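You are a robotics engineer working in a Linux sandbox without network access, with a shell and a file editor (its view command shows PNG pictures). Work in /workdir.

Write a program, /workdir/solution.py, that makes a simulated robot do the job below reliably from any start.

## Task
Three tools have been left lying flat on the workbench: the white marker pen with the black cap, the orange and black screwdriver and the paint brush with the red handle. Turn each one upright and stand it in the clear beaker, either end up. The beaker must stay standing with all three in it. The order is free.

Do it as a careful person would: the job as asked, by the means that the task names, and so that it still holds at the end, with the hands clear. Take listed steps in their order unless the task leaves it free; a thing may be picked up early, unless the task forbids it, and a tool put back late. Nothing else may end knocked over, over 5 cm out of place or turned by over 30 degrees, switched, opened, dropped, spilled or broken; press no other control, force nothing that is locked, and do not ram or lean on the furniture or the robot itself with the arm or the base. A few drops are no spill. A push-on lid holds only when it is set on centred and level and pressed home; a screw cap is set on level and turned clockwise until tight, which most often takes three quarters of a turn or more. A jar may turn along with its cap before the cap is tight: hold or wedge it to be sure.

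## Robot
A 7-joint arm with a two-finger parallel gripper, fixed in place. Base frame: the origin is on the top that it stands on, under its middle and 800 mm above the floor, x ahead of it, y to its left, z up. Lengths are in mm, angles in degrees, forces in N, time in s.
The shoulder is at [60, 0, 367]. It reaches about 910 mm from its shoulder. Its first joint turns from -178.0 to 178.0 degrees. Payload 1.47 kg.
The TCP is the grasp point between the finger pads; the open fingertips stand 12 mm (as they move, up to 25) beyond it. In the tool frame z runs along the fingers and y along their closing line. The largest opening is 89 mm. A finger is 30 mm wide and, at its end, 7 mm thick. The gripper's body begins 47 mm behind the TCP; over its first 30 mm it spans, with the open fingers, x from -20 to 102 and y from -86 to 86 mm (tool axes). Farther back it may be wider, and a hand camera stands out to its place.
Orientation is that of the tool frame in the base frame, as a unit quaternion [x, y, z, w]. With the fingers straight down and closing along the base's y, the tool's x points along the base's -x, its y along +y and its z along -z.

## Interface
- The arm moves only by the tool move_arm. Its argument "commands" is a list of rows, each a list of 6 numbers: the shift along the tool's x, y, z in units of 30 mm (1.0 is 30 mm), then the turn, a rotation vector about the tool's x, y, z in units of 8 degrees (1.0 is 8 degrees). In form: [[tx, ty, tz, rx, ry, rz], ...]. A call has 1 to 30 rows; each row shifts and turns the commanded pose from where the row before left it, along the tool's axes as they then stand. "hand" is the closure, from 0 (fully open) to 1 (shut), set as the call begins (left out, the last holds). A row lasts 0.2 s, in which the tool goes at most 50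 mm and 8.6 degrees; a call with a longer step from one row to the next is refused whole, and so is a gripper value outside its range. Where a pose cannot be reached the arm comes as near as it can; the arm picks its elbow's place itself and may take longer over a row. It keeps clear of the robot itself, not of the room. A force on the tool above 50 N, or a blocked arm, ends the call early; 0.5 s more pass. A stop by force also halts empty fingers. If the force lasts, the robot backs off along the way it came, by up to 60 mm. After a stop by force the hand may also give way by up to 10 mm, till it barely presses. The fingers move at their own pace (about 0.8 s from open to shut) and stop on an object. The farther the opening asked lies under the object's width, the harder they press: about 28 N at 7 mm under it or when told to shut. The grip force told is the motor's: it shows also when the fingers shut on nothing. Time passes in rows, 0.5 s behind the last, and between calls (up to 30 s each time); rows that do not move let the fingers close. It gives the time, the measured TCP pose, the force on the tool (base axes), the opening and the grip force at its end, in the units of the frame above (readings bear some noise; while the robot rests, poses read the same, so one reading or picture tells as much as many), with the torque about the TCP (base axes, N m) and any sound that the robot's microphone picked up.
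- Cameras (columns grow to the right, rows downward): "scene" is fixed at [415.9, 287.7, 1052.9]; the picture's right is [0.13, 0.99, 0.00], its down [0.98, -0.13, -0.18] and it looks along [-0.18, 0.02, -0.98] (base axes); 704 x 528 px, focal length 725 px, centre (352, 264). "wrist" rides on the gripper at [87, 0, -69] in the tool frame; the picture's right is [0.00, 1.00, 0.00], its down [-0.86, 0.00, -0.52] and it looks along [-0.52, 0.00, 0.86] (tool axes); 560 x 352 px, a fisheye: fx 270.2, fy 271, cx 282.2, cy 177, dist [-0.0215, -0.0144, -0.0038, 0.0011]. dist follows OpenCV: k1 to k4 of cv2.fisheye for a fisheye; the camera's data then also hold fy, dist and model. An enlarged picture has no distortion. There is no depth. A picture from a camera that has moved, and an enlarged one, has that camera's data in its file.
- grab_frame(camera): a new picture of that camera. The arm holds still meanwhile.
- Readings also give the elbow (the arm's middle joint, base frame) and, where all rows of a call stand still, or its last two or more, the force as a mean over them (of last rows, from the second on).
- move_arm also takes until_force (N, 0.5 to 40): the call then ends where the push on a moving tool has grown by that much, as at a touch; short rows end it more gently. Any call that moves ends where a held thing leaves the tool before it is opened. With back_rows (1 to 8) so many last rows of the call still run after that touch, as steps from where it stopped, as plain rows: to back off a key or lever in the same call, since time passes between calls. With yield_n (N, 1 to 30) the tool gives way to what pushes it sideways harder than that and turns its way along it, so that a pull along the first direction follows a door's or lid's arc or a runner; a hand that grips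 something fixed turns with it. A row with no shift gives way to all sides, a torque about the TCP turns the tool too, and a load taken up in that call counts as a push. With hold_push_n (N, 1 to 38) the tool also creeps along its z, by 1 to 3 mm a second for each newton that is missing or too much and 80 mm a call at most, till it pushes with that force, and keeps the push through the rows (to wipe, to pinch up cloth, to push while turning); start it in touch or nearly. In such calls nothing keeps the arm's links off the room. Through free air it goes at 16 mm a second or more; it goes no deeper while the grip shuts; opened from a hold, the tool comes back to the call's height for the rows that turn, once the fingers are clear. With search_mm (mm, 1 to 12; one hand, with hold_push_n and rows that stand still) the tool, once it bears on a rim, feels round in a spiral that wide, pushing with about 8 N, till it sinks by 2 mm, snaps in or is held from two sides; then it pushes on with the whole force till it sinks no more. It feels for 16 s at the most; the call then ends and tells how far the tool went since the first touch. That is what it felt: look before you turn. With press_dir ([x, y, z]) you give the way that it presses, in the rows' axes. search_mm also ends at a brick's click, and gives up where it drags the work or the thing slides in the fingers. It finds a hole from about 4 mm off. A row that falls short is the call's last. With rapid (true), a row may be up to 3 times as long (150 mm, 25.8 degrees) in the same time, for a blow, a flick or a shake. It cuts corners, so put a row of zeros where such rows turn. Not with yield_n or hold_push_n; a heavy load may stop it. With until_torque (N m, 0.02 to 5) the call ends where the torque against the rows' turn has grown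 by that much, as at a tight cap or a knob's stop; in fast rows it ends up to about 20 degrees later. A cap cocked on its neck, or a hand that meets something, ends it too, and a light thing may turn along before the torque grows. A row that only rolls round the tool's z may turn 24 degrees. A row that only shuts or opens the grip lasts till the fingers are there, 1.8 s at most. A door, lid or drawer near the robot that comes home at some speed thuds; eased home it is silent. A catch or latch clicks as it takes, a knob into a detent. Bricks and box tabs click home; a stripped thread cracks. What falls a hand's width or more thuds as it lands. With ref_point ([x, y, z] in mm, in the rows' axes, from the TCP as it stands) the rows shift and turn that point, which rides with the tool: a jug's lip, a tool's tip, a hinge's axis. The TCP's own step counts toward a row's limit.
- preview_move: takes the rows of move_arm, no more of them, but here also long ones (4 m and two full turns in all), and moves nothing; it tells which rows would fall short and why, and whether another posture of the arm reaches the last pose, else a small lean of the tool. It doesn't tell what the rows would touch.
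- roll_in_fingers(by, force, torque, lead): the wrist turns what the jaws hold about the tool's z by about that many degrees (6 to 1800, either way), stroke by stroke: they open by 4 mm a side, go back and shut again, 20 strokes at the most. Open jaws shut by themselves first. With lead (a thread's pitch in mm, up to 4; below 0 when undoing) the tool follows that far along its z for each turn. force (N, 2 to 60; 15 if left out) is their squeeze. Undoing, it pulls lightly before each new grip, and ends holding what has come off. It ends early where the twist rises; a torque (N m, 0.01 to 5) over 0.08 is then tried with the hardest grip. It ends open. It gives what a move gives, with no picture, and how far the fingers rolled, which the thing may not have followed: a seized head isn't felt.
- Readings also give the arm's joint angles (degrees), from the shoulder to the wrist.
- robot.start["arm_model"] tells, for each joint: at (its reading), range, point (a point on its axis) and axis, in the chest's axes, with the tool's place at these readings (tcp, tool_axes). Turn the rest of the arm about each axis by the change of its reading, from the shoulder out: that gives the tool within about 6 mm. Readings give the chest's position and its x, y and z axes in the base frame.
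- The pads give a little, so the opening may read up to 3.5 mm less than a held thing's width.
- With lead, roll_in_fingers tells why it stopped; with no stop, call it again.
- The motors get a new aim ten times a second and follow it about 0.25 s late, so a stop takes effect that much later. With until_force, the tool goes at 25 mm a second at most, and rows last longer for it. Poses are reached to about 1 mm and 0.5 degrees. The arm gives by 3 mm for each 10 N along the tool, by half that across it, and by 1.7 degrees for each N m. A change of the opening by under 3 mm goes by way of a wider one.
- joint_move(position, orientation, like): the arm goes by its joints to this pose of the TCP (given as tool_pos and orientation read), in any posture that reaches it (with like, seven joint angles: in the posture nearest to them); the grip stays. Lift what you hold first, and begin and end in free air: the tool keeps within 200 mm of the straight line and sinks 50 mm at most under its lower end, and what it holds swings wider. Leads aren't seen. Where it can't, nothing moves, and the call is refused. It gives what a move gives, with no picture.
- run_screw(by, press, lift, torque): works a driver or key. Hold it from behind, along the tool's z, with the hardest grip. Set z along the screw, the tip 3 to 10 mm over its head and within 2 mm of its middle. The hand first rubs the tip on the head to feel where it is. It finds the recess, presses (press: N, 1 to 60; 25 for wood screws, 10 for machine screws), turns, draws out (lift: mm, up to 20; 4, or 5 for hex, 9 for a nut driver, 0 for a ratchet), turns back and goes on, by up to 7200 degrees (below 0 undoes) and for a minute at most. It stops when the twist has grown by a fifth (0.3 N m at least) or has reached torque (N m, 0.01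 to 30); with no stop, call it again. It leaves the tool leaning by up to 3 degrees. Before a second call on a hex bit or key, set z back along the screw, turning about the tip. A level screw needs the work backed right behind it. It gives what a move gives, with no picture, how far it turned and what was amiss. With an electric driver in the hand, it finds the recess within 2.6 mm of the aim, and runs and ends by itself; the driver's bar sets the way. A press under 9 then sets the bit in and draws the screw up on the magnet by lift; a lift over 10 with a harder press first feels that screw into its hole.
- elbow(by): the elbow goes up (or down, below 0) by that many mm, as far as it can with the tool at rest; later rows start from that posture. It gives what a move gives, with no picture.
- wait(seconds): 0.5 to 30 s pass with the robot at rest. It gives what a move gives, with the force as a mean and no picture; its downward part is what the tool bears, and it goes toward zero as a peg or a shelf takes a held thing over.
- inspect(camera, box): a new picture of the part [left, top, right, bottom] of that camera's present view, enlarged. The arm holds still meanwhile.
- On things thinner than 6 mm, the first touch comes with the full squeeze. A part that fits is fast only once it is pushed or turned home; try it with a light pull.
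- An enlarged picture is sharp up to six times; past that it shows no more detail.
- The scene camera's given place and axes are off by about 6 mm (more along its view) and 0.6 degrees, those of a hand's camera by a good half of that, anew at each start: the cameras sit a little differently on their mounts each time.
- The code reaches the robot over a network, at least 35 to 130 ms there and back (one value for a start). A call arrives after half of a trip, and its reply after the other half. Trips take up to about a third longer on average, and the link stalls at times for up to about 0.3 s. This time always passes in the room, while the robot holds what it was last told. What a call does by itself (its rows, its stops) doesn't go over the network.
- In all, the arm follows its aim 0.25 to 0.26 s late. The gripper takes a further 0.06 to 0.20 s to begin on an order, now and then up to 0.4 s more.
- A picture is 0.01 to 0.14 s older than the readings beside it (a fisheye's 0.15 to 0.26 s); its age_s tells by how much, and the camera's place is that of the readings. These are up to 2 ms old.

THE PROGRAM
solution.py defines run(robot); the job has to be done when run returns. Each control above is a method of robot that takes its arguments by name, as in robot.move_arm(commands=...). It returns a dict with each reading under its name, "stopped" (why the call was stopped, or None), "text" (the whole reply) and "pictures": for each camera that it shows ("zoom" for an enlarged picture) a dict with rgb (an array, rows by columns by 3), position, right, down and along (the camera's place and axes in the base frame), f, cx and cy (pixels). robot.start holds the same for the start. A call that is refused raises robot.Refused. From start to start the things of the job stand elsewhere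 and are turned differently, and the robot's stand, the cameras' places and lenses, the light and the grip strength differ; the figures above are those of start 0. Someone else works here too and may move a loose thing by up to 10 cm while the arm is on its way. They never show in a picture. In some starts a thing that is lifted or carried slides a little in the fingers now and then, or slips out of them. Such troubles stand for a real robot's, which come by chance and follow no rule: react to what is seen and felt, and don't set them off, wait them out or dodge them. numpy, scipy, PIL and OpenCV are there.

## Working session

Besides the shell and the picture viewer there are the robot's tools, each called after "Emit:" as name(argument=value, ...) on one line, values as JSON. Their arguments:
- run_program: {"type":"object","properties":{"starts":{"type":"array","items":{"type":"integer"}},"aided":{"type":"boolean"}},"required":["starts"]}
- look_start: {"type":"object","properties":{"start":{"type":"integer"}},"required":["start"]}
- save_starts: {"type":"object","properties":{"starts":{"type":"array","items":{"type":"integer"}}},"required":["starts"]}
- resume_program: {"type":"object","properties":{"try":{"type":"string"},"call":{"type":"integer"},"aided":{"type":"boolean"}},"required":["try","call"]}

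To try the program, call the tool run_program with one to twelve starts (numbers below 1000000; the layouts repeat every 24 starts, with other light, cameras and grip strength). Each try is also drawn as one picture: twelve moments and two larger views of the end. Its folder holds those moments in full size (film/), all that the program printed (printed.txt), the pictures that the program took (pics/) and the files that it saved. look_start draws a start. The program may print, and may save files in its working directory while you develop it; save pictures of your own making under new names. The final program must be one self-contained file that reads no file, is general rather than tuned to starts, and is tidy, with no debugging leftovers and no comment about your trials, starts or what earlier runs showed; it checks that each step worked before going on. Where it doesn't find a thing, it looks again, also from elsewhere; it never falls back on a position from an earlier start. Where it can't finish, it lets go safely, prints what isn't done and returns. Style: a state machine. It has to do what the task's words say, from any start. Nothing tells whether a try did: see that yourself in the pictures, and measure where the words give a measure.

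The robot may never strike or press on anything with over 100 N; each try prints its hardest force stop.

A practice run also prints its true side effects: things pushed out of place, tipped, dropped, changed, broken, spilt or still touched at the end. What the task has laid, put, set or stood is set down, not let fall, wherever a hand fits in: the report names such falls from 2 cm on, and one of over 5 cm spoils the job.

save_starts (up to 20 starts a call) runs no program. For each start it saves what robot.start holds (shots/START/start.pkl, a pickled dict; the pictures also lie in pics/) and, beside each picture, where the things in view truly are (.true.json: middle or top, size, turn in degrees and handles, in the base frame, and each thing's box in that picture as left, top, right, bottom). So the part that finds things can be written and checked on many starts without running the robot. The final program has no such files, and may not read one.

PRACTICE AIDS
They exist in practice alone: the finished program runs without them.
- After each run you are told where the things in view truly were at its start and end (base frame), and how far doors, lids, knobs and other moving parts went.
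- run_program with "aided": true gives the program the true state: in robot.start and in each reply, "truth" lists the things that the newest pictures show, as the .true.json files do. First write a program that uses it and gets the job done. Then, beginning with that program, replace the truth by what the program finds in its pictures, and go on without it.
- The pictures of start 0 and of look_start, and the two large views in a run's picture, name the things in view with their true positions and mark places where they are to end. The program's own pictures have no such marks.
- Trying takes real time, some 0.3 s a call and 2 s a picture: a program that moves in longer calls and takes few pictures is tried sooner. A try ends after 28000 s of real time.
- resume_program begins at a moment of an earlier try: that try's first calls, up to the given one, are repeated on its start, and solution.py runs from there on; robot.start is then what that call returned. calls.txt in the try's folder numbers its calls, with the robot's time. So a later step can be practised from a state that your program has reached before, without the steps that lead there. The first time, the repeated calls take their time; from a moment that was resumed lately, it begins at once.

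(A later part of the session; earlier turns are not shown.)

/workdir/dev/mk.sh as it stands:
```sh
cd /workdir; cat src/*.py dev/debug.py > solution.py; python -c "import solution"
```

```bash
cd /workdir; cat src/40_plans.py src/45_beaker.py
```

```text
# ---------------------------------------------------------------- plans

# at: distance from the foot.  lean: of the wrist, along the tool and away from the camera.  roll: about the tool.
# flipped: the camera is on the side of the tool's top, not of its foot.
# skew: the fingers come down turned by so much, and turn the tool along with them as they close.
Grasp = namedtuple("Grasp", "at lean roll flipped skew", defaults=(0, False, 0))
LOOK_HEIGHT = 115.0


def grip_width(tool, at):
    return 2 * half_width(tool, at + np.linspace(-15, 15, 7)).max()


def open_width(tool, grasp):
    skew = np.radians(abs(grasp.skew))
    return (grip_width(tool, grasp.at) + 30 * np.sin(skew)) / np.cos(skew) + 18


def squared(pose, grasp):
    """A lying tool's pose once the fingers have closed on it."""
    return turned_about(pose, grasp.at, grasp.skew)


def pad_depth(tool, grasp):
    """How far the pads' lowest corner can reach under the tool's axis and stay just off the bench."""
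    roll, height = np.radians(abs(grasp.roll)), np.interp(grasp.at, (0, tool.length), tool.rest)
    return min((height - 1.3 - (open_width(tool, grasp) / 2 + 6) * np.sin(roll)) / np.cos(roll), 13.0)


def grasp_pose(tool, pose, grasp):
    """The hand's pose with the pads round a lying tool."""
    pose = squared(pose, grasp)
    direction = heading(bearing(pose.R[:, 0]) + 180 * grasp.flipped)
    roll = rotation(pose.R[:, 0] * grasp.roll)
    R = roll @ hand_axes(direction, grasp.lean)
    depth, slope = pad_depth(tool, grasp), np.tan(np.radians(grasp.lean)) + 1e-9
    ahead = np.clip(depth * (1 / slope - slope) / 2, -14, 14)
    corner = along(pose, grasp.at) + ahead * direction - depth * roll @ UP
    return Pose(corner - R @ [-15 * np.sign(slope), 0, finger_reach(grip_width(tool, grasp.at))], R)


def in_hand(tool, grasp):
    """A tool's pose in the hand's frame, as it is gripped."""
    pose = lying(tool, (0, 0), 0)
    return compose(inverse(grasp_pose(tool, pose, grasp)), Pose(pose.p, pose.R @ rotation([grasp.roll, 0, 0])))


def descent(hand):
    """The poses by which the hand comes down to a grasp, or goes up from it in reverse."""
    return [shifted(hand, height * UP) for height in (LOOK_HEIGHT, 70, 30, 0)]


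def rate_grasps(tool, poses, grasps, surroundings):
    """Joint margins and gaps, by pose and grasp."""
    plans = [descent(grasp_pose(tool, pose, grasp)) for pose in poses for grasp in grasps]
    opening = max(open_width(tool, grasp) for grasp in grasps)
    margin, gap = surroundings.rate(plans, opening, on_bench=True)
    return margin.reshape(len(poses), -1), gap.reshape(len(poses), -1)


def raising_grasps(tool, leans=(42,)):
    """The grasps from which a tool can be stood up, the best first."""
    grasps = [Grasp(tool.grip, lean, roll) for lean in leans for roll in (0, -4, 4, -8, 8)]
    return sorted((grasp for grasp in grasps if pad_depth(tool, grasp) > 4.5),
                  key=lambda grasp: abs(grasp.roll) / 2 - grasp.lean)


def plan_raising(tool, pose, surroundings, leans=(42, 36), least_gap=12):
    """A grasp from which the tool can be stood up, with no place to bring it to first; or None."""
    grasps = raising_grasps(tool, leans)
    (margin,), (gap,) = rate_grasps(tool, [pose], grasps, surroundings)
    easy = (margin > 4) & (gap > least_gap)
    return (grasps[np.argmax(easy)], None) if easy.any() else None


def free_spots(tool, surroundings, count=150):
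    """Poses in which the tool would lie well clear on bare bench, the roomiest first."""
    bench = surroundings.bench
    middles = bench.grid[::6, ::6][bench.room[::6, ::6] > 40]
    distance = np.linalg.norm(middles - surroundings.kinematics.shoulder, axis=1)
    middles = middles[(distance > 300) & (distance < 680)]
    angles = np.arange(0, 360, 15.0)
    s = np.linspace(0, tool.length, 9)
    points = middles[:, None, None] + (s - tool.length / 2)[:, None] * heading(angles)[:, None]
    room = bench.look_up(bench.room, points)
    for x, y, radius, _ in surroundings.posts:
        room = np.minimum(room, np.hypot(points[..., 0] - x, points[..., 1] - y) - radius - 15)
    for centres, radii in surroundings.things:
        room = np.minimum(room, (np.linalg.norm(points[..., None, :2] - centres[:, :2], axis=-1) - radii).min(-1))
    room = (room - half_width(tool, s)).min(2)
    ranked = np.argsort(-room.ravel())[:int((room > 12).sum())]
    spread = ranked[np.unique((np.linspace(0, 1, count) ** 2 * (len(ranked) - 1)).astype(int))] if len(ranked) else []
    return [(lying(tool, middles[i // len(angles)], angles[i % len(angles)]), room.flat[i]) for i in spread]


def plan_laying(tool, pose, grasps, merits, surroundings):
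    """One of these grasps, and a place to which it can bring the tool to be stood up from there; or None."""
    spots = free_spots(tool, surroundings)
    if not grasps or not spots:
        return None
    places, room = zip(*spots)
    next_margin, next_gap = rate_grasps(tool, places, raising_grasps(tool), surroundings)
    ease = np.where((next_margin > 7) & (next_gap > 18),
                    np.minimum(next_margin, 20) / 2 + np.minimum(next_gap, 40) / 2, -np.inf).max(1)
    ease += np.minimum(room, 55) - [np.linalg.norm(along(place, tool.length / 2) - along(pose, tool.length / 2)) / 30
                                    + angle_between(place.R, pose.R) / 20 for place in places]
    good = [i for i in np.argsort(-ease)[:24] if np.isfinite(ease[i])]
    if not good:
        return None
    margin, gap = rate_grasps(tool, [places[i] for i in good], [g._replace(skew=0) for g in grasps], surroundings)
    total = np.where((margin > 3) & (gap > 12), ease[good][:, None] + merits, -np.inf)
    place, grasp = np.unravel_index(np.argmax(total), total.shape)
    return (grasps[grasp], places[good[place]]) if np.isfinite(total.max()) else None


def easy_grasps(tool, pose, places, surroundings, failed, skews=(0,)):
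    """The best grasps at these places along a lying tool, and their merits.

    The places are in order of preference. Grasps like those that have failed there come last.
    """
    grasps, merits = [], []
    for (rank, at), skew in product(enumerate(places), skews):
        choices = product((-25, -12, 0, 12, 25, 38), (-21, -14, -7, 0, 7, 14, 21), (False, True))
        some = [grasp for choice in choices if pad_depth(tool, grasp := Grasp(at, *choice, skew)) > 3.5]
        if skew and (grip_width(tool, at) > 33 or not surroundings.has_room(tool, squared(pose, some[0]))):
            continue
        (margin,), (gap,) = rate_grasps(tool, [pose], some, surroundings)
        cost = [max(grasp.lean / 6, -grasp.lean / 2) + grasp.roll ** 2 / 25 + abs(skew) / 3 + 6 * rank
                + 15 * sum((other.at, other.flipped) == (at, grasp.flipped) for other in failed) for grasp in some]
        ease = np.minimum(margin, 15) + np.minimum(gap, 20) - cost
        grasps += some
        merits += list(np.where((margin > -2) & (gap > -3), ease, -np.inf))
    usable = [i for i in np.argsort(merits)[::-1][:16] if np.isfinite(merits[i])]
    return [grasps[i] for i in usable], [merits[i] for i in usable]


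def plan_relaying(tool, pose, surroundings, failed, skews=(0,)):
    """A grasp and a new place for a tool that cannot be stood up from where it lies, or None."""
    return plan_laying(tool, pose, *easy_grasps(tool, pose, tool.balance, surroundings, failed, skews), surroundings)


def under_plate(tool, pose):
    """Whether the stand's plate would be in the way of lifting the tool."""
    centres, radii = tool_balls(tool, pose)
    return (from_plate(centres, 2) - radii).min() < 8


def plan_dragging(tool, pose, surroundings, failed):
    """A grasp and a place to which it can draw a tool along the bench, out from under the plate; or None."""
    bench, (centres, radii) = surroundings.bench, tool_balls(tool, pose)
    shifts = (np.arange(30, 181, 25.0)[:, None, None] * heading(np.arange(0, 360, 15.0))).reshape(-1, 3)
    ends = centres + shifts[:, None]
    freed = (from_plate(ends, 2) - radii).min(1)
    good = (freed > 20) & (bench.look_up(bench.inland, ends).min(1) > 10)
    shifts, freed = shifts[good], freed[good]
    places = (*tool.balance, tool.length - 45, tool.length - 20, 16.0)
    for grasp in easy_grasps(tool, pose, places, surroundings, failed)[0] if good.any() else []:
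        hand, load = grasp_pose(tool, pose, grasp), tool_balls(tool, in_hand(tool, grasp))
        plans = [[shifted(hand, share * shift) for share in (0.25, 0.5, 0.75, 1)] for shift in shifts]
        margin, gap = surroundings.rate(plans, open_width(tool, grasp), load, on_bench=True)
        scores = np.where((margin > 0) & (gap > 0), np.minimum(gap, 20) + np.minimum(freed, 50) / 2, -np.inf)
        if np.isfinite(scores.max()):
            return grasp, shifted(pose, shifts[np.argmax(scores - np.linalg.norm(shifts, axis=1) / 10)])
    return None


def plan_picking(tool, pose, surroundings, failed):
    """A grasp for a lying tool, with the place to which it must be brought first (or None); or None."""
    if under_plate(tool, pose):
        return plan_dragging(tool, pose, surroundings, failed)
    return (len(failed) < 2 and plan_raising(tool, pose, surroundings)
            or plan_relaying(tool, pose, surroundings, failed)
            or plan_raising(tool, pose, surroundings, (42, 36, 30), 0)
            or plan_relaying(tool, pose, surroundings, failed, (-35, -25, -15, 15, 25, 35)))


def camera_at(point, angle, lean=CAMERA_LEAN):
    """The hand's pose with its camera at this point. With less lean, the view swings from down toward `angle`."""
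    R = hand_axes(heading(angle), lean)
    return Pose(point - R @ CAMERA, R)


def vantage_points(shoulder, middle):
    """The hand's poses for a search round the angle `middle`: down on the bench, then slanting under the plate."""
    down = [(reach, turn, 420, CAMERA_LEAN) for reach, turn in
            ((480, 0), (640, 0), (560, -22), (430, -35), (560, 22), (430, 35))]
    slanting = [(430, turn, 210, -22) for turn in (25, 0, -25)]
    return [camera_at(shoulder + reach * heading(middle + turn) + height * UP, middle + turn + 180, lean)
            for reach, turn, height, lean in down + slanting]


def calibration_points(beaker, surroundings):
    """The hand's poses for views of the beaker under three headings, drawn in toward the arm where need be."""
    middle, goals = bearing(beaker - surroundings.kinematics.shoulder), []
    for turn, lean in ((90, CAMERA_LEAN), (180, -10), (270, CAMERA_LEAN)):
        back = np.tan(np.radians(CAMERA_LEAN - lean)) * 170 * heading(middle + turn)
        goal = camera_at(beaker + (RIM_HEIGHT + 180) * UP - back, middle + turn, lean)
        nearer = [shifted(goal, -by * heading(middle)) for by in (0, 35, 70, 105)]
        goals += [pose for pose in nearer if surroundings.allows(pose)][:1]
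    return goals


def watching(beaker, side):
    """The hand's pose for a view into the beaker from that side."""
    return camera_at(beaker + 205 * heading(side) + 280 * UP, side + 180, -15)


# ---------------------------------------------------------------- room in the beaker

def swept_section(tool, distance):
    """Half width and half thickness, where the part that goes into the beaker counts as thick as it gets."""
    thickest = np.where(distance < RIM_HEIGHT, 33.0, distance)
    return half_width(tool, thickest), half_width(tool, thickest, thickness=True)


def room_in_beaker(tool, poses, contents):
    """The gaps to the wall and the contents of a tool standing in these poses: the least, and that at the mouth."""
    s = np.r_[np.linspace(8, 92, 6), np.arange(104, tool.length, 14.0)]
    width, radii = swept_section(tool, s)
    across = np.outer([-1, 1], width - radii)
    local = np.column_stack([np.tile(s, 2), across.ravel(), np.zeros(across.size)])
    centres, radii = poses.p[..., None, :] + local @ np.swapaxes(poses.R, -1, -2), np.tile(radii, 2)
    gaps = np.where(local[:, 0] < RIM_HEIGHT, BORE_RADIUS - np.linalg.norm(centres[..., :2], axis=-1), np.inf)
    for other, pose in contents.items():
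        nearest = np.clip((centres - pose.p) @ pose.R[:, 0], 0, other.length)
        size = swept_section(other, nearest - 10)[0]
        gaps = np.minimum(gaps, np.linalg.norm(centres - along(pose, nearest), axis=-1) - size)
    gaps = gaps - radii
    return gaps.min(-1), gaps[..., np.abs(local[:, 0] - RIM_HEIGHT) < 20].min(-1)


def roomiest_line(tool, contents, side):
    """The line (x, y at the floor; x, y at the mouth) with most room for the tool, that room and the line's merit."""
    def rooms(lines):
        return room_in_beaker(tool, standing(lines[..., :2], lines[..., 2:], side), contents)

    def merit(lines, _=None):
        least, mouth = rooms(lines)
        return least + mouth / 2 - np.linalg.norm(lines[..., :2] - lines[..., 2:], axis=-1) / 20

    line = climb(merit, np.tile(np.random.default_rng(0).uniform(-24, 24, (400, 2)), 2), 4.0)
    return line, rooms(line)[0], merit(line)


def ways_to_rest(tool, line, side, contents):
    """Ways (lists of lines) from the line of entry to a steady place at the wall that leaves room for the next tool."""
    mouth = line[2:]
    wall = BORE_RADIUS - swept_section(tool, np.array(50.0))[1] - 0.5

    def fits(place):
        return room_in_beaker(tool, standing(place[:2], place[2:], side), contents)[0] > 0

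    if not contents:
        return [[np.tile(-(wall + 1) * heading(side)[:2], 2)]]
    if tool is not MARKER:
        return [[line]]
    ways = []
    for sense in (1, -1):
        way = [line]
        for turn in np.arange(0, 150, 4.0):
            place = (wall - 0.5) * heading(bearing(mouth) + sense * np.array([max(turn - 38, 0), turn]))[:, :2].ravel()
            if turn > 20 and not fits(place):
                break
            way.append(place)
        ways.append(way[::-1][::4][::-1])
    return ways


Insertion = namedtuple("Insertion", "side line way room")
ALL_SIDES = np.arange(0, 360, 15.0)


def hand_for(line, side, beaker, held, height=0.0):
    """The hand's pose with the held tool on this line, drawn up along it by `height`."""
    pose = standing(line[:2], line[2:], side)
    return compose(Pose(beaker + along(pose, height), pose.R), inverse(held))


def plan_insertion(tool, held, beaker, contents, surroundings, sides):
    """The side, line and way to rest that suit both the beaker's contents and the arm, or None.

    The hand never reaches across a tool that already stands in the beaker.
    """
    entries = [roomiest_line(tool, contents, side) for side in (sides if tool is BRUSH else sides[:1])]
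    options, plans, scores = [], [], []
    for side, (line, room, merit) in zip(sides, cycle(entries)):
        if any((along(pose, other.grip)[:2] - line[2:]) @ heading(side)[:2] > 10 for other, pose in contents.items()):
            continue
        for way in ways_to_rest(tool, line, side, contents):
            rest = hand_for(way[-1], side, beaker, held)
            options.append(Insertion(side, line, way, room))
            plans.append([hand_for(line, side, beaker, held, height) for height in (110, 55, 0)]
                         + [rest, shifted(rest, 80 * heading(side))])
            inland = surroundings.bench.look_up(surroundings.bench.inland, beaker + 75 * heading(side))
            scores.append(3 * merit + len(way) / 2 + min(inland, 50) / (20 if contents else 6))
    if not options:
        return None
    margin, gap = surroundings.rate(plans, grip_width(tool, tool.grip) + 8)
    scores += np.minimum(margin, 25) / 3 + np.minimum(gap, 8) + np.minimum(gap, 25) / 6
    outside = [shifted(plan[0], 100 * heading(option.side)) for plan, option in zip(plans, options)]
    scores += 4 * (surroundings.kinematics.solve(stacked(outside))[1] > 0)    # the arm has some reach to spare
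    if not contents:    # the later tools come from about the same side, and lower
        around = [[shifted(hand_for(np.zeros(4), side + by, beaker, held), -10 * UP) for by in (-45, -20, 0, 20, 45)]
                  for side in sides]
        later_margin, later_gap = surroundings.rate(around, 30)
        scores += np.clip(later_margin, -20, 25) / 2 + np.minimum(later_gap, 12) / 2
    scores = np.where((margin > 2) & (gap > -4), scores, -np.inf)
    return options[np.argmax(scores)] if np.isfinite(scores.max()) else None


def plan_waiting(side, held, beaker, opening, surroundings):
    """The hand's pose with the held tool upright beside the beaker, where the wrist camera sees both."""
    spots = np.array([out * heading(side) + by * heading(side + 90)
                      for out, by in ((75, -62), (75, 62), (30, -85), (30, 85))])
    goals = [hand_for(np.tile(spot[:2], 2), side, beaker, held, 108) for spot in spots]
    margin, gap = surroundings.rate([[goal] for goal in goals], opening)
    inland = surroundings.bench.look_up(surroundings.bench.inland, beaker + spots)
    return goals[np.argmax(np.minimum(margin, 12) + np.minimum(gap, 20) + np.minimum(inland, 80) / 4 - [0, 0, 15, 15])]


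def plan_taking_out(tool, pose, held, beaker, surroundings):
    """The side from which the hand can take hold of a standing tool, and the hand's pose for that; or None."""
    line = np.r_[pose.p[:2], at_mouth(pose)]
    sides = bearing(pose.R[:, 2]) + np.arange(0, 360, 180 if tool is BRUSH else 15)
    plans = [[shifted(hand_for(line, side, beaker, held), by * heading(side)) for by in (80, 30)]
             + [hand_for(line, side, beaker, held, height) for height in (0, 55, 115)] for side in sides]
    margin, gap = surroundings.rate(plans, open_width(tool, raising_grasps(tool)[0]))
    scores = np.where((margin > 2) & (gap > -7), np.minimum(margin, 25) / 3 + np.minimum(gap, 8), -np.inf)
    side = sides[np.argmax(scores)]
    return (side, hand_for(line, side, beaker, held)) if np.isfinite(scores.max()) else None
```

```bash
cd /workdir; cat src/50_job.py
```

```text
# ---------------------------------------------------------------- the job

class Unsure(Exception):
    """The wrist camera does not show how the tool sits in the fingers."""


class Job:
    """The state machine. Each state is a method that returns the next state, or None at the end."""
    MOST_PICKS = 12    # for each tool
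    MOST_STEPS = 400

    def __init__(self, robot):
        self.robot, self.arm, self.eyes = robot, Arm(robot), Eyes(robot)
        self.overview = View(robot.start["pictures"]["scene"])
        self.bench = self.beaker = None
        self.lying, self.stood = {}, {}    # poses: on the bench, and about the beaker's centre
        self.unseen = set()                # tools that should be in the beaker but did not show there
        self.mistaken = []                 # (tool, pose) where a closer look showed no such tool
        self.failed = []                   # (tool, pose, grasp) that did not get hold of the tool
        self.given_up = {}
        self.picks, self.misses = Counter(), Counter()
        self.picked_from = {}
        self.tool = self.grasp = self.place = self.insertion = None
        self.dragging = False              # whether the tool is to be drawn to its place, not lifted
        self.held = None                   # the pose of the tool in the hand's frame, while it is held
        self.way_out = None                # the hand's pose over the beaker, while the held tool is in it
        self.side = 0.0                    # the side of the beaker from which the last tool went in

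    def run(self):
        state, steps = self.survey, 0
        while state is not None:
            steps += 1
            if steps == self.MOST_STEPS:
                state = self.give_up
            try:
                state = state()
            except Dropped:
                print(f"The {self.tool.name} has slipped out of the fingers.")
                state = self.after_drop
            except Unsure:
                print(f"The {self.tool.name} does not sit in the fingers as it should.")
                state = self.after_slide
            except (Blocked, self.robot.Refused, ValueError, LookupError) as trouble:
                print(f"The step '{state.__name__}' has failed: {trouble}")
                self.misses["block"] += 1
                state = (self.after_block if self.misses["block"] < 10 else
                         self.give_up if self.misses["block"] < 13 else self.report)

    # -------- what is where

    def wanted(self):
        return [tool for tool in TOOLS if tool not in self.stood and tool not in self.given_up]

    def contents(self, without=None):
        """Spheres that cover the tools in the beaker."""
        return [tool_balls(tool, shifted(pose, self.beaker))
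                for tool, pose in self.stood.items() if tool is not without]

    def surroundings(self, without=None):
        things = [tool_balls(tool, pose) for tool, pose in self.lying.items() if tool is not without]
        return Surroundings(self.arm.kinematics, self.bench, self.beaker, things + self.contents(without))

    def look(self, size=350):
        """A steady, enlarged view from the wrist. The held tool's pose in the hand is taken from it."""
        self.arm.rest()
        view, hand = self.eyes.wrist(size), self.arm.pose
        blockers = [hand_in_view(hand, self.arm.opening)]
        if self.held is not None:
            gripped = compose(hand, in_hand(self.tool, self.grasp))
            last = compose(hand, self.held)
            pose, quality = find_held(view.behind(self.contents()), self.tool, gripped, last, self.grasp.at)
            if quality < (LIKELY if displacement(self.tool, last, pose) < 12 else SURE):
                raise Unsure
            self.held = compose(inverse(hand), pose)
            blockers.append(tool_balls(self.tool, pose))
        return view.behind(blockers)

    def spot_beaker(self, view, reach, enough=FAIR):
        """The beaker's centre in this view: where it was last, or else within reach of there; or None."""
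        contents = [tool_balls(tool, pose) for tool, pose in self.stood.items()]
        fits = find_beaker(view, view.aim() if self.beaker is None else self.beaker, reach, contents)
        if self.beaker is not None:
            centre, quality = fit_beaker([view], self.beaker, (8, 4, 2), contents)
            fits.append((centre, quality + LIKELY - enough))
        centre, quality = max(fits, key=lambda fit: fit[1], default=(None, 0))
        return centre if quality > LIKELY else None

    def spot_lying(self, view, tool, reach, skip=()):
        """A lying tool's pose in this view: where it was last, or else within reach of there; or None."""
        last = self.lying.get(tool)
        same, sameness = (None, 0) if last is None else fit_lying(view, tool, last, (10, 5, 2))
        if sameness > SURE:
            return same
        middle = view.aim() if last is None else along(last, tool.length / 2)
        for pose, quality in find_lying(view, tool, middle, reach):
            if quality > SURE and all(displacement(tool, pose, place) > 20 for other, place in skip if other is tool):
                return pose
        return same if sameness > LIKELY and displacement(tool, last, same) < 9 else None

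    def note_lying(self, tool, pose):
        if pose is None:
            self.lying.pop(tool, None)
        else:
            self.lying[tool] = pose
            self.stood.pop(tool, None)
            self.unseen.discard(tool)

    def spot_contents(self, views):
        """Brings the poses of the tools in the beaker up to date, the last one first. Gives those not seen."""
        unseen = set()
        for tool, expected in reversed(list(self.stood.items())):
            pose, quality = find_standing([view.behind(self.contents(without=tool)) for view in views],
                                          tool, self.beaker, expected)
            if quality > LIKELY:
                self.stood[tool] = pose
            else:
                unseen.add(tool)
        return unseen

    def map_bench(self, view):
        known = [tool_balls(tool, pose) for tool, pose in self.lying.items()] + self.contents()
        known += [] if self.beaker is None else [beaker_balls(self.beaker)]
        self.bench = BenchMap(view, known, self.bench)

    def close(self):
        """Closes the fingers. Tells whether they have stopped at the tool's width."""
        self.arm.set_fingers(0)
        if -4 < self.arm.opening - grip_width(self.tool, self.grasp.at) < 5:
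            self.grasp = self.grasp._replace(skew=0)
            self.arm.least_width, self.held = 0.6 * self.arm.opening, in_hand(self.tool, self.grasp)
        return self.held is not None

    def park(self, least_turn=0):
        """Folds the arm away to the side where it hides least of the bench from the scene camera."""
        kinematics, around, middle = self.arm.kinematics, self.surroundings(), self.overview.aim()
        spots = (middle + np.arange(30, 301, 30.0)[:, None, None] * heading(np.arange(0, 360, 10.0))).reshape(-1, 3)
        angles = bearing(middle - kinematics.shoulder) + np.arange(-50, 51, 5)
        q = np.array([[angle, -22, 0, 132, 0, 70, 0] for angle in angles])
        seen = np.array([self.overview.behind([kinematics.body(one)]).sees(spots).sum() for one in q])
        turn = np.abs(angles - self.arm.posture[0])
        q = q[np.argmax(np.where(around.clearance(q, FULL_OPENING) > 25, seen - turn / 30 - 500 * (turn < least_turn),
                                 -np.inf))]
        hand = kinematics.forward(q[None])[0]
        goal = Pose(hand.p[0], hand.R[0])
        if self.bench is None and self.arm.pose.p[2] > 300:
            self.arm.swing(goal, q)
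        else:
            self.arm.travel(goal, around)

    # -------- states: finding things

    def survey(self):
        """Looks over the bench with the scene camera."""
        self.park(least_turn=50 * (self.misses["survey"] % 2))
        view = self.eyes.scene()
        beaker = self.spot_beaker(view, 500 if self.beaker is None else 160)
        if beaker is None and self.unseen == set(self.stood):
            self.beaker, self.stood, self.unseen = None, {}, set()
        elif beaker is not None and (self.beaker is None or np.linalg.norm(beaker - self.beaker) > 8):
            self.beaker = beaker
        for tool in self.wanted() + list(self.unseen):
            self.note_lying(tool, self.spot_lying(view, tool, 500, self.mistaken))
        self.map_bench(view.behind([self.arm.kinematics.body(self.arm.posture)]))
        if self.beaker is None or any(tool not in self.lying for tool in self.wanted()):
            self.misses["survey"] += 1
            return self.survey if self.misses["survey"] % 2 else self.search
        self.misses["survey"] = 0
        return self.check if self.stood else self.choose

    def search(self):
        """Looks for what is missing with the wrist camera, from several places over the bench."""
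        shoulder = self.arm.kinematics.shoulder
        for goal in vantage_points(shoulder, bearing(self.overview.aim() - shoulder)):
            missing = [tool for tool in self.wanted() + list(self.unseen) if tool not in self.lying]
            if not missing and self.beaker is not None:
                break
            if not self.surroundings().allows(goal):
                continue
            self.arm.travel(goal, self.surroundings(), FULL_OPENING)
            view = self.look()
            if self.beaker is None:
                self.beaker = self.spot_beaker(view, 300)
            for tool in missing:
                self.note_lying(tool, self.spot_lying(view, tool, 300))
        self.map_bench(self.bench.view)
        for tool in self.wanted():
            if self.beaker is None or tool not in self.lying:
                self.given_up[tool] = "the beaker was not found" if self.beaker is None else "it was not found"
        return self.check if self.stood else self.choose

    def calibrate(self):
        """Looks at the beaker from several headings, which shows how both cameras sit."""
        views, centres = [], []
        for goal in calibration_points(self.beaker, self.surroundings()):
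            self.arm.travel(goal, self.surroundings(), FULL_OPENING)
            view = self.look()
            centre = self.spot_beaker(view, 140)
            if centre is not None:
                if views and np.linalg.norm(centre - self.beaker) > 20:    # it has been moved
                    views = []
                    break
                views.append(view)
                centres.append(centre)
                self.beaker = centre
        centre = self.eyes.calibrate(views, centres) if len(views) > 1 else None
        if centre is None:
            self.misses["calibrate"] += 1
            return self.survey
        self.beaker = centre
        self.park()
        seen_at = self.spot_beaker(self.eyes.scene(), 40)
        if seen_at is not None and np.linalg.norm(centre - seen_at) < 35:
            self.eyes.scene_shift += centre - seen_at
        return self.survey

    # -------- states: picking up

    def choose(self):
        """Picks the next tool and its grasp: to stand it up from where it lies, or first to lay it elsewhere."""
        if self.wanted() and self.eyes.wrist_correction is None and self.misses["calibrate"] < 4:
            return self.calibrate
        for tool in self.wanted():
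            if self.picks[tool] >= self.MOST_PICKS:
                self.given_up[tool] = "too many attempts failed"
                continue
            around, pose = self.surroundings(without=tool), self.lying[tool]
            if self.stood and self.misses["room"] < 4:
                held = in_hand(tool, raising_grasps(tool)[0])
                plan = plan_insertion(tool, held, self.beaker, self.stood, around, ALL_SIDES)
                if plan is None or plan.room < tool.least_room:
                    self.misses["room"] += 1
                    return self.take_out
            failed = [grasp for other, place, grasp in self.failed
                      if other is tool and displacement(tool, place, pose) < 10]
            plan = plan_picking(tool, pose, around, failed)
            if plan is not None:
                self.tool, (self.grasp, self.place), self.dragging = tool, plan, under_plate(tool, pose)
                return self.approach
        self.given_up.update({tool: "the hand cannot get at it" for tool in self.wanted()})
        return self.start_over if self.given_up and not self.misses["round"] else self.finish

    def approach(self):
        """Looks at the tool from just above, and comes down round it."""
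        tool, expected = self.tool, self.lying[self.tool]
        self.picks[tool] += 0.25
        above = descent(grasp_pose(tool, expected, self.grasp))[0]
        self.arm.travel(above, self.surroundings(), open_width(tool, self.grasp))
        pose = self.spot_lying(self.look(), tool, 130)
        if pose is None:
            self.mistaken.append((tool, self.lying.pop(tool)))
            return self.survey
        self.lying[tool] = pose
        if displacement(tool, expected, pose) > 9 or under_plate(tool, pose) and not self.dragging:
            return self.choose
        hand = grasp_pose(tool, pose, self.grasp)
        self.arm.follow(descent(hand)[1:2])
        touched = self.arm.follow([shifted(hand, 2 * UP)], 5, touch=6)
        if not touched:
            self.lying[tool] = self.spot_lying(self.look(), tool, 110) or pose
        if touched or displacement(tool, pose, self.lying[tool]) > 6:
            self.failed.append((tool, pose, self.grasp))
            self.arm.follow([shifted(self.arm.pose, LOOK_HEIGHT * UP)])
            return self.survey
        return self.grip

    def grip(self):
        """Closes the fingers, makes sure of the tool's width and lifts it."""
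        tool, grasp, pose = self.tool, self.grasp, self.lying[self.tool]
        self.picks[tool] += 0.75
        hand, self.picked_from[tool] = grasp_pose(tool, pose, grasp), pose
        self.arm.settle(hand)
        if not self.close():
            self.failed.append((tool, pose, grasp))
            return self.let_go
        del self.lying[tool]
        if self.dragging:
            return self.drag
        self.arm.follow([shifted(hand, 12 * UP)], 6)
        self.arm.follow([shifted(hand, 80 * UP)], 18)
        if self.place is not None:
            return self.lay_down
        self.look()
        return self.carry

    def drag(self):
        """Draws the tool along the bench, out from under the stand's plate."""
        hand = grasp_pose(self.tool, self.place, self.grasp)
        self.arm.follow([shifted(self.arm.pose, 3 * UP), shifted(hand, 3 * UP), shifted(hand, UP)], 6)
        self.lying[self.tool] = self.place
        return self.let_go

    def lay_down(self):
        """Lays the held tool in its new place."""
        hand = grasp_pose(self.tool, self.place, self.grasp)
        load = tool_balls(self.tool, self.held)
        self.arm.travel(shifted(hand, 80 * UP), self.surroundings(), load=load, step=30, turn=6)
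        self.arm.follow([shifted(hand, 45 * UP)], 15)
        if not self.arm.follow([shifted(hand, 8 * UP)], 5, touch=7):
            self.arm.follow([shifted(hand, -UP)], 2, touch=4)
        self.lying[self.tool] = self.place
        return self.let_go

    def put_back(self):
        """Finds a place on the bench for the held tool, for a new try from there."""
        origin = self.picked_from[self.tool]
        _, self.place = plan_laying(self.tool, origin, [self.grasp], [0], self.surroundings()) or (None, origin)
        return self.lay_down

    def let_go(self):
        """Opens the fingers on the bench and goes up."""
        self.held, self.dragging = None, False
        self.arm.set_fingers(open_width(self.tool, self.grasp))
        self.arm.follow([shifted(self.arm.pose, 25 * UP)], 8)
        self.arm.follow([shifted(self.arm.pose, 95 * UP)])
        return self.survey

    # -------- states: standing a tool in the beaker

    def carry(self):
        """Turns the tool upright beside the beaker and looks at both."""
        tool, around = self.tool, self.surroundings()
        plan = plan_insertion(tool, self.held, self.beaker, self.stood, around, ALL_SIDES)
        if plan is None:
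            return self.put_back
        goal = plan_waiting(plan.side, self.held, self.beaker, self.arm.opening, around)
        self.arm.travel(goal, around, load=tool_balls(tool, self.held), step=30, turn=6)
        beaker = self.spot_beaker(self.look(), 130)
        if beaker is None:
            return self.put_back
        moved, self.beaker = np.linalg.norm(beaker - self.beaker), beaker
        if moved > 15:
            return self.put_back if self.stood else self.carry_again
        sides = plan.side + np.arange(-30, 31, 7.5)
        self.insertion = plan_insertion(tool, self.held, beaker, self.stood, self.surroundings(), sides)
        return self.carry_again if self.insertion is None else self.aim

    def carry_again(self):
        """Tries the same once more, but not for ever."""
        self.misses[self.tool] += 1
        return self.carry if self.misses[self.tool] % 3 else self.put_back

    def on_line(self, height):
        """The hand's pose with the tool on its line of entry, its foot this high above the beaker's floor."""
        return hand_for(self.insertion.line, self.insertion.side, self.beaker, self.held, height)

    def aim(self):
        """Brings the tool over the beaker's mouth and makes sure that the beaker is still there."""
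        self.arm.follow([shifted(self.on_line(112), 45 * heading(self.insertion.side)), self.on_line(112)], 12, 4)
        beaker = self.spot_beaker(self.look(), 130, FAINT)
        if beaker is None or np.linalg.norm(beaker - self.beaker) > 6:
            return self.carry_again
        self.beaker = (2 * self.beaker + beaker) / 3
        self.side, self.way_out = self.insertion.side, self.on_line(125)
        self.arm.settle(self.on_line(102))
        return self.insert

    def insert(self):
        """Lowers the tool along its line, by feel, until it is just above the beaker's floor."""
        for height, step in ((72, 2.0), (6, 3.5)):
            goal = self.on_line(height)
            if self.arm.follow([goal], step, touch=2.5) and self.arm.follow([goal], 1.5, touch=2.5):
                break
        before = self.held
        beaker = self.spot_beaker(self.look(), 130, FAINT)
        if displacement(self.tool, before, self.held) < 6:    # the look through the glass is the less exact one
            self.held = before
        pose = compose(self.arm.pose, self.held)
        if beaker is None or np.linalg.norm(at_mouth(pose) - beaker[:2]) > BORE_RADIUS or pose.p[2] > FLOOR_HEIGHT + 14:
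            print(f"The {self.tool.name} has not reached the beaker's floor.")
            return self.withdraw
        self.beaker = beaker
        return self.release

    def withdraw(self):
        """Draws the tool out of the beaker by the way that it went in, and away from it."""
        above, self.way_out = self.way_out, None
        self.arm.follow([above], 6, 2)
        self.arm.follow([shifted(above, 60 * heading(self.side))], 15)
        return self.put_back

    def release(self):
        """Moves the tool to where it is to stay, sets it on the floor and lets go of it."""
        tool, side, way = self.tool, self.side, self.insertion.way
        height = compose(self.arm.pose, self.held).p[2] - FLOOR_HEIGHT + 3
        self.arm.follow([shifted(self.arm.pose, 3 * UP)]
                        + [hand_for(line, side, self.beaker, self.held, height) for line in way], 3, 1.5)
        self.arm.follow([hand_for(way[-1], side, self.beaker, self.held, -5)], 1.0, touch=2)
        self.stood[tool] = shifted(compose(self.arm.pose, self.held), -self.beaker)
        self.misses["block"] = 0
        return self.draw_back

    def draw_back(self):
        """Opens the fingers and draws them back from the standing tool."""
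        self.held, self.way_out, self.misses["check"] = None, None, 0
        self.arm.set_fingers(grip_width(self.tool, self.tool.grip) + (22 if self.tool is BRUSH else 10))
        self.arm.follow([shifted(self.arm.pose, 35 * heading(self.side) + 6 * UP)], 6)
        self.arm.follow([shifted(self.arm.pose, 55 * heading(self.side) + 15 * UP)], 20)
        return self.survey

    def take_out(self):
        """Takes hold of the tool that went in last, because it stands in the way of the next one."""
        tool = list(self.stood)[-1]
        self.tool, self.grasp, self.dragging = tool, raising_grasps(tool)[0], False
        held = in_hand(tool, self.grasp)
        plan = plan_taking_out(tool, self.stood[tool], held, self.beaker, self.surroundings(without=tool))
        if plan is None or tool in self.unseen:
            return self.choose
        self.side, hand = plan
        self.arm.travel(shifted(hand, 80 * heading(self.side)), self.surroundings(), open_width(tool, self.grasp))
        self.arm.follow([shifted(hand, 35 * heading(self.side))], 15)
        if self.arm.follow([hand], 4, touch=3) or not self.close():
            return self.draw_back
        self.way_out = shifted(hand, 125 * self.stood.pop(tool).R[:, 0])
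        self.arm.follow([shifted(self.arm.pose, 8 * UP)], 4)
        self.look()
        return self.withdraw

    def check(self):
        """Looks into the beaker from two sides or more, till all that should be in it has shown."""
        views, self.unseen = [], set(self.stood)
        for turn in (-40, 40, -100, 100, 0, -70, 70, 180):
            goal = watching(self.beaker, self.side + turn)
            if not self.surroundings().allows(goal):
                continue
            self.arm.travel(goal, self.surroundings(), FULL_OPENING)
            view = self.look(250)
            beaker = self.spot_beaker(view, 130)
            if beaker is None:
                continue
            views = views + [view] if np.linalg.norm(beaker - self.beaker) < 8 else [view]
            self.beaker = fit_beaker(views, beaker, (3, 2), [tool_balls(*item) for item in self.stood.items()])[0]
            if len(views) > 1:
                self.unseen = self.spot_contents(views)
                if not self.unseen or len(views) > 3:
                    break
        self.misses["check"] = self.misses["check"] + 1 if self.unseen else 0
        return {1: self.survey, 2: self.search}.get(self.misses["check"], self.choose)

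    # -------- states: trouble, and the end

    def after_drop(self):
        """Takes the empty hand away. A tool lost upright near the beaker may have fallen into it."""
        pose, self.held, self.way_out = compose(self.arm.pose, self.held), None, None
        self.arm.follow([shifted(self.arm.pose, 3 * UP)], opening=open_width(self.tool, self.grasp), touch=10)
        if pose.R[2, 0] < 0.8 or np.linalg.norm((pose.p - self.beaker)[:2]) > 70:
            return self.after_block
        self.side = bearing(pose.R[:, 2])
        self.stood[self.tool] = standing(np.zeros(2), np.zeros(2), self.side)
        self.unseen.add(self.tool)
        return self.draw_back

    def after_slide(self):
        """A tool in the beaker may have slid far down in the fingers, so it is to be drawn out farther."""
        if self.way_out is not None:
            self.way_out = shifted(self.way_out, (self.tool.length - self.grasp.at) * UP)
        return self.after_block

    def after_block(self):
        """Goes up, clear of whatever was in the way."""
        self.arm.rest()
        if self.way_out is not None:
            return self.withdraw
        if self.dragging and self.held is not None:
            return self.let_go
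        lowest = self.arm.pose.p[2] if self.held is None else compose(self.arm.pose, self.held).p[2]
        self.arm.follow([shifted(self.arm.pose, np.clip(150 - lowest, 25, 130) * UP)], 10)
        return self.survey if self.held is None else self.put_back

    def start_over(self):
        """Gives what was given up a second chance, now that the other tools are out of the way."""
        self.misses["round"] += 1
        self.given_up, self.mistaken, self.failed = {}, [], []
        return self.survey

    def give_up(self):
        """Lays down what is still in the hand, right below it."""
        self.misses["round"] += 1
        self.given_up.update({tool: "too much went wrong" for tool in self.wanted()})
        if self.held is None:
            return self.finish
        below = lying(self.tool, self.arm.pose.p, bearing(self.arm.pose.R[:, 1]) - 90 + 180 * self.grasp.flipped)
        hand = grasp_pose(self.tool, below, self.grasp)
        self.arm.follow([Pose(self.arm.pose.p, hand.R)], 15, 4)
        self.arm.follow([hand], 5, touch=6)
        return self.let_go

    def finish(self):
        self.park()
        return self.report

    def report(self):
        for tool in TOOLS:
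            if tool in self.unseen:
                print(f"The {tool.name} was put in the beaker, but the last look did not show it there.")
            elif tool not in self.stood:
                print(f"Not done: the {tool.name} is not in the beaker; {self.given_up.get(tool, 'the arm is stuck')}.")


def run(robot):
    Job(robot).run()
```

```bash
cd /workdir; cat dev/debug.py; cat dev/summ.py; cat dev/ed.py; ls dev runs | head -80
```

```text
# ================= development wrapper =================
import pickle as _pk, time as _time
np.set_printoptions(linewidth=200,suppress=True,precision=1)
_TN={'screwdriver':'cross screwdriver','marker pen':'marker pen','paint brush':'grease brush'}
_LOG=[]; _S={'truth':None,'n':0,'job':None}
import os as _os
_K=int(_os.getcwd().split('start')[-1]) if 'start' in _os.getcwd() else 0
_DROP={1200:[('screwdriver','carry',1)],1201:[('marker pen','carry',1)],1202:[('paint brush','carry',1)],
 1203:[('screwdriver','aim',1)],1204:[('marker pen','aim',1)],1205:[('paint brush','aim',1)],
 1206:[('screwdriver','insert',1),('marker pen','insert',1)],1207:[('marker pen','carry',.5),('paint brush','carry',.5)]}.get(_K,[])
class _Spy:
    def __init__(s,robot): s._r=robot; s.start=robot.start; s.Refused=robot.Refused
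    def __getattr__(s,name):
        f=getattr(s._r,name)
        def call(**kw):
            job=_S['job']
            if name=='move_arm' and _DROP and _ST[-1]==_DROP[0][1] and job.tool.name==_DROP[0][0] and job.held is not None:
                rows=kw['commands']; k=max(1,int(len(rows)*_DROP.pop(0)[2])); _P('      FORCED DROP')
                f(**dict(kw,commands=rows[:k])); f(commands=[[0]*6]*4,hand=max(0,1-(job.arm.opening+14)/89))
                kw=dict(commands=[[0]*6]*5,hand=1.0)
            r=f(**kw); _S['n']+=1
            if r.get('truth') is not None: _S['truth']=r['truth']
            if r.get('stopped'): _P('      [stop] #%d'%_S['n'],name,r['stopped'][:60] if 'as much as' in r['stopped'] else r['stopped'],'F',r.get('force'),'z',r['tool_pos'][2],'w',r['gripper_width'])
            if 'hear' in r.get('text','') or 'sound' in r.get('text',''): _P('      [sound]',[l for l in r['text'].split('\n') if 'sound' in l or 'hear' in l])
            for p in r.get('pictures',{}).values(): p['truth']=r.get('truth'); p['n']=_S['n']
            return r
        return call
_F=[]
def _P(*a):
    if not _F: _F.append(open('trace.txt','w'))
    print(*a,file=_F[0],flush=True)
_print=print
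def print(*a,**k):
    _print(*a,**k)
    if 'file' not in k: _P('!!!!',*a)
def _true(view,name):
    return next((a for a in view.picture.get('truth') or [] if a['name']==name),None)
def _terr(view,tool,pose):
    t=_true(view,_TN[tool.name])
    if t is None: return ''
    c=along(pose,{MARKER:75.5,SCREWDRIVER:104,BRUSH:114}[tool]); tilt=np.degrees(np.arcsin(np.clip(pose.R[2,0],-1,1)))
    return 'err %s tilt %.1f (true %s)'%(c-np.array(t['centre']),tilt,t['tilt']-90 if tool is MARKER else t['tilt'])
def _slim(v): return dict(picture={k:x for k,x in v.picture.items() if k!='rgb'},camera=tuple(v.camera),blockers=v.blockers)
_ST=[]
def _wrap_state(name):
    f=getattr(Job,name)
    def g(self):
        _ST.append(name)
        _P('%5.0f #%d == %s'%(self.arm.reading['t'],_S['n'],name), self.tool.name if self.tool else '', (tuple(self.grasp),'DRAG' if self.dragging else 'RELAY' if self.place is not None else '') if name=='approach' else 'line %s rest %s'%(self.insertion.line,self.insertion.way[-1]) if name=='aim' else '')
        return f(self)
    g.__name__=name; setattr(Job,name,g)
for _n in 'survey search calibrate choose approach grip drag lay_down put_back let_go carry carry_again aim insert withdraw release draw_back take_out check after_drop after_slide after_block start_over give_up finish report'.split():
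    if hasattr(Job,_n): _wrap_state(_n)
_Q=[]
def _keep(name):
    f=globals()[name]
    def g(*a,**k):
        r=f(*a,**k); _Q.append(r[1]); return r
    globals()[name]=g
_keep('fit_lying'); _keep('fit_beaker')
def _qs():
    s='q %.2f/%d last %.2f'%(max(_Q) if _Q else -1,len(_Q),_Q[-1] if _Q else -1); _Q.clear(); return s
_sb=Job.spot_beaker
def _spot_beaker(self,view,*a):
    _Q.clear(); prior=self.beaker; r=_sb(self,view,*a); t=_true(view,'lab beaker')
    _P('      beaker',r if r is None else r[:2],_qs(),'' if t is None or r is None else 'err %s'%(r[:2]-t['centre'][:2]-2*heading(float(t['yaw']))[:2]))
    _LOG.append(dict(kind='beaker',views=[_slim(view)],prior=prior,result=r,stood={t.name:tuple(p) for t,p in self.stood.items()})); return r
Job.spot_beaker=_spot_beaker
_sl=Job.spot_lying
def _spot_lying(self,view,tool,*a):
    _Q.clear(); prior=self.lying.get(tool); r=_sl(self,view,tool,*a)
    _P('      lying',tool.name,None if r is None else (r.p[:2],round(float(bearing(r.R[:,0])))),_qs(),'' if r is None else _terr(view,tool,r))
    _LOG.append(dict(kind='lying',tool=tool.name,views=[_slim(view)],prior=prior and tuple(prior),result=r and tuple(r))); return r
Job.spot_lying=_spot_lying
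_fh=find_held
def find_held(view,tool,gripped,prior,grip):
    pose,q=_fh(view,tool,gripped,prior,grip); d=compose(inverse(gripped),pose)
    _P('      held q %.2f'%q,'foot moved',d.p,'turn',Rotation.from_matrix(d.R).as_rotvec(degrees=True),_terr(view,tool,pose))
    _LOG.append(dict(kind='held',tool=tool.name,views=[_slim(view)],gripped=tuple(gripped),prior=tuple(prior),result=tuple(pose),grip=grip)); return pose,q
_pi=plan_insertion
def plan_insertion(tool,held,beaker,contents,sur,sides):
    r=_pi(tool,held,beaker,contents,sur,sides); _P('      plan',tool.name,None if r is None else 'side %.0f room %.1f'%(r.side,r.room)); return r
_rt=Surroundings.route
def _route(self,start,goal,opening,load=None):
    w=_rt(self,start,goal,opening,load)
    if w is None: _LOG.append(dict(kind='route',views=[],start=start,goal=goal,opening=opening,load=load,things=self.things,posts=self.posts))
    elif load is not None:
        c=np.array([p.p+p.R@load[0].mean(0) for p in w]); _P('      route: top %.0f'%c[:,2].max(),'inland %.0f'%self.bench.look_up(self.bench.inland,c).min(),'turn',np.abs(goal-start).max().round())
    return w
Surroundings.route=_route
_fs=find_standing
def find_standing(views,tool,beaker,expected):
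    pose,q=_fs(views,tool,beaker,expected)
    _P('      standing',tool.name,'q %.2f'%q,'foot',pose.p,'mouth',at_mouth(pose),'was',expected.p[:2],at_mouth(expected),_terr(views[-1],tool,shifted(pose,beaker)))
    _LOG.append(dict(kind='standing',tool=tool.name,views=[_slim(v) for v in views],beaker=beaker,prior=tuple(expected),result=tuple(pose))); return pose,q
_bm=BenchMap.__init__
def _bench(self,view,known,earlier=None):
    _bm(self,view,known,earlier); _LOG.append(dict(kind='bench',views=[_slim(view)],known=known))
BenchMap.__init__=_bench
_ec=Eyes.calibrate
def _calibrate(self,views,centres):
    r=_ec(self,views,centres); t=_true(views[-1],'lab beaker')
    _P('      calibrated',r,None if r is None else (self.wrist_correction.p,np.round(Rotation.from_matrix(self.wrist_correction.R).as_rotvec(degrees=True),2).tolist()),'' if t is None or r is None else 'err %s'%(r[:2]-t['centre'][:2]-2*heading(float(t['yaw']))[:2]))
    _LOG.append(dict(kind='calibrate',views=[_slim(v) for v in views],centres=centres,result=r)); return r
Eyes.calibrate=_calibrate
_PRE={'on':1300<=_K<1400,'phase':'new','n':0,'rng':np.random.default_rng(_K)}
_ch=Job.choose
def _new_target(self):
    rng=_PRE['rng']; tool=SCREWDRIVER; S=self.surroundings(without=tool); M=self.bench
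    for _ in range(20000):
        p0=lying(tool,rng.uniform((185,205),(300,305)),rng.uniform(0,360))
        if (from_plate(tool_balls(tool,p0)[0],2)).min()<15: continue
        pose=lying(tool,along(p0,102)+rng.uniform(30,100)*heading(rng.uniform(0,360)),bearing(p0.R[:,0])); c,r=tool_balls(tool,pose)
        n=(from_plate(c,2)==0).sum()
        if n<(3,5,5,4)[_PRE['n']%4] or (np.linalg.norm((c-self.beaker)[:,:2],axis=1)-r-33).min()<0: continue
        if M.look_up(M.inland,c[1:8]).min()<-15 or np.linalg.norm(c[:,:2],axis=1).min()<125: continue
        plan=plan_dragging(tool,pose,S,[])
        if plan is None: _P('      no plan for',along(pose,102),bearing(pose.R[:,0])); continue
        return pose,plan,n
def _choose(self):
    tool=SCREWDRIVER
    if not _PRE['on'] or self.eyes.wrist_correction is None: return _ch(self)
    if _PRE['phase']=='recover':
        if tool in self.given_up: _print('RECOVER FAILED',self.given_up[tool]); return None
        if under_plate(tool,self.lying[tool]):
            r=_ch(self)
            if self.tool is not tool or r!=self.approach: _print('RECOVER: NO PLAN'); return None
            return r
        _print('RECOVERED after',_S['n']-_PRE['t'],'calls'); _PRE['phase']='new'
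    if _PRE['phase']=='new':
        _PRE['n']+=1
        if _PRE['n']>4: return None
        _PRE['target'],_PRE['plan'],n=_new_target(self); _PRE['phase']='bring'; self.picks.clear(); self.mistaken=[]; self.failed=[]
        _print('PRELUDE balls under',n,along(_PRE['target'],102)[:2],round(float(bearing(_PRE['target'].R[:,0]))))
    grasp,place=_PRE['plan']; p0=self.lying[tool]; S=self.surroundings(without=tool); self.tool=tool
    if displacement(tool,p0,place)<14:
        self.grasp,self.place,self.dragging=grasp,_PRE['target'],True; _PRE['phase']='push'; return self.approach
    if under_plate(tool,p0): return _ch(self)
    gs,ms=easy_grasps(tool,p0,tool.balance,S,[]); (m,),(g,)=rate_grasps(tool,[place],gs,S); ok=np.flatnonzero((m>0)&(g>0))
    if not len(ok): _print('  cannot bring'); _PRE['phase']='new'; _PRE['n']-=1; return self.choose
    self.grasp,self.place,self.dragging=gs[ok[0]],place,False; _PRE['phase']='bring'
    return self.approach
_choose.__name__='choose'; Job.choose=_choose
_lg=Job.let_go
def _let_go(self):
    pushed=_PRE['on'] and _PRE['phase']=='push' and self.held is not None
    r=_lg(self)
    if pushed:
        self.lying.pop(self.tool,None); _PRE['phase']='recover'; _P('      PRELUDE done')
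        sh=self.arm.kinematics.shoulder
        for goal in vantage_points(sh,bearing(self.overview.aim()-sh))[-3:]:
            if self.surroundings().allows(goal):
                self.arm.travel(goal,self.surroundings(),FULL_OPENING); self.spot_lying(self.look(),SCREWDRIVER,300)
        _PRE['t']=_S['n']
    return r
_let_go.__name__='let_go'; Job.let_go=_let_go
_pp=plan_picking; _SK=set()
def plan_picking(tool,pose,sur,failed):
    if 1416<=_K<1428 and tool not in _SK:
        k=[35,-35,25,-25][_K%4]; plan=plan_relaying(tool,pose,sur,failed,(k,)) or plan_relaying(tool,pose,sur,failed,(-k,))
        _P('      FORCED SKEW',plan and plan[0])
        if plan: return plan
    return _pp(tool,pose,sur,failed)
_cl=Job.close
def _close(self):
    g=self.grasp; r=_cl(self)
    if g.skew: _SK.add(self.tool); _P('      closed skew',g,r,'width',self.arm.opening,'expected',grip_width(self.tool,g.at))
    return r
Job.close=_close
def run(robot):
    _S['job']=Job(_Spy(robot))
    try: _S['job'].run()
    finally:
        _pk.dump(_LOG,open('log.pkl','wb')); _print(dict(Counter(_ST)),_S['n'],'calls')
import sys,glob,re
from collections import Counter
for r in sorted(sum((glob.glob(f'/workdir/runs/{a}_*') for a in sys.argv[1:]),[])):
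    T=open(r+'/trace.txt').read()
    c=Counter(re.findall(r'== (\w+)',T))
    odd={k:v for k,v in c.items() if k in 'search put_back carry_again withdraw take_out after_drop after_block give_up'.split()}
    f=lambda pat:[float(x) for x in re.findall(pat,T)]
    print(r.split('/')[-1],'cal',c['calibrate'],'appr',c['approach'],'grip',c['grip'],'lay',c['lay_down'],odd,'| inland',min(f(r'inland (-?\d+)') or [0]),'top',max(f(r'top (\d+)') or [0]),'heldq',min(f(r'held q ([\d.]+)') or [0]),'standq',min(f(r'standing .*? q ([\d.]+)') or [0]),'room',f(r'plan paint brush side -?\d+ room (-?[\d.]+)')[-1:], 'None:',len(re.findall(r'beaker None',T)),len(re.findall(r'lying [a-z ]+ None',T)))
def sub(f,a,b):
    s=open(f).read(); assert s.count(a)==1,(f,a,s.count(a)); open(f,'w').write(s.replace(a,b))
def between(f,a,b,new):
    s=open(f).read(); assert s.count(a)==1,(f,a,s.count(a)); i=s.index(a); j=s.index(b,i) if b else len(s); open(f,'w').write(s[:i]+new+s[j:])
dev:
a1.py
a2.py
a3.py
a4.py
a5.py
base.py
common.py
corr.pkl
debug.py
e1.py
e2.py
e3.py
e4.py
ed.py
kin.py
m1.png
m2.png
m3.png
mk.sh
mont.py
plan.py
slips.py
summ.py
t.png
t1.png
t2.png
t_1336.py
t_16.py
t_beak.py
t_beaker.png
t_bundle.py
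t_cand.py
t_carry.py
t_chk.py
t_err.py
t_find.py
t_grasp.py
t_held.py
t_ins.py
t_map.py
t_moves.py
t_pics.py
t_pitch.py
t_plan.py
t_plan2.py
t_plate.py
t_prof.py
t_rim.py
t_route.py
t_see.py
t_show.py
t_side.py
t_stand.py
t_tools.png
tile.py
truth.py

runs:
003_start0
004_start0
005_start1
006_start1
007_start1
008_start0
008_start3
008_start4
008_start8
009_start1
009_start10
009_start11
009_start2
009_start5
009_start6
009_start7
009_start9
010_start10
010_start11
010_start5
010_start6
```

```bash
cd /workdir; sh dev/mk.sh; grep -n -B12 -A8 "fell short" runs/019_start16/trace.txt | cut -c1-220 | head -60
```

```text
grep: runs/019_start16/trace.txt: No such file or directory
```

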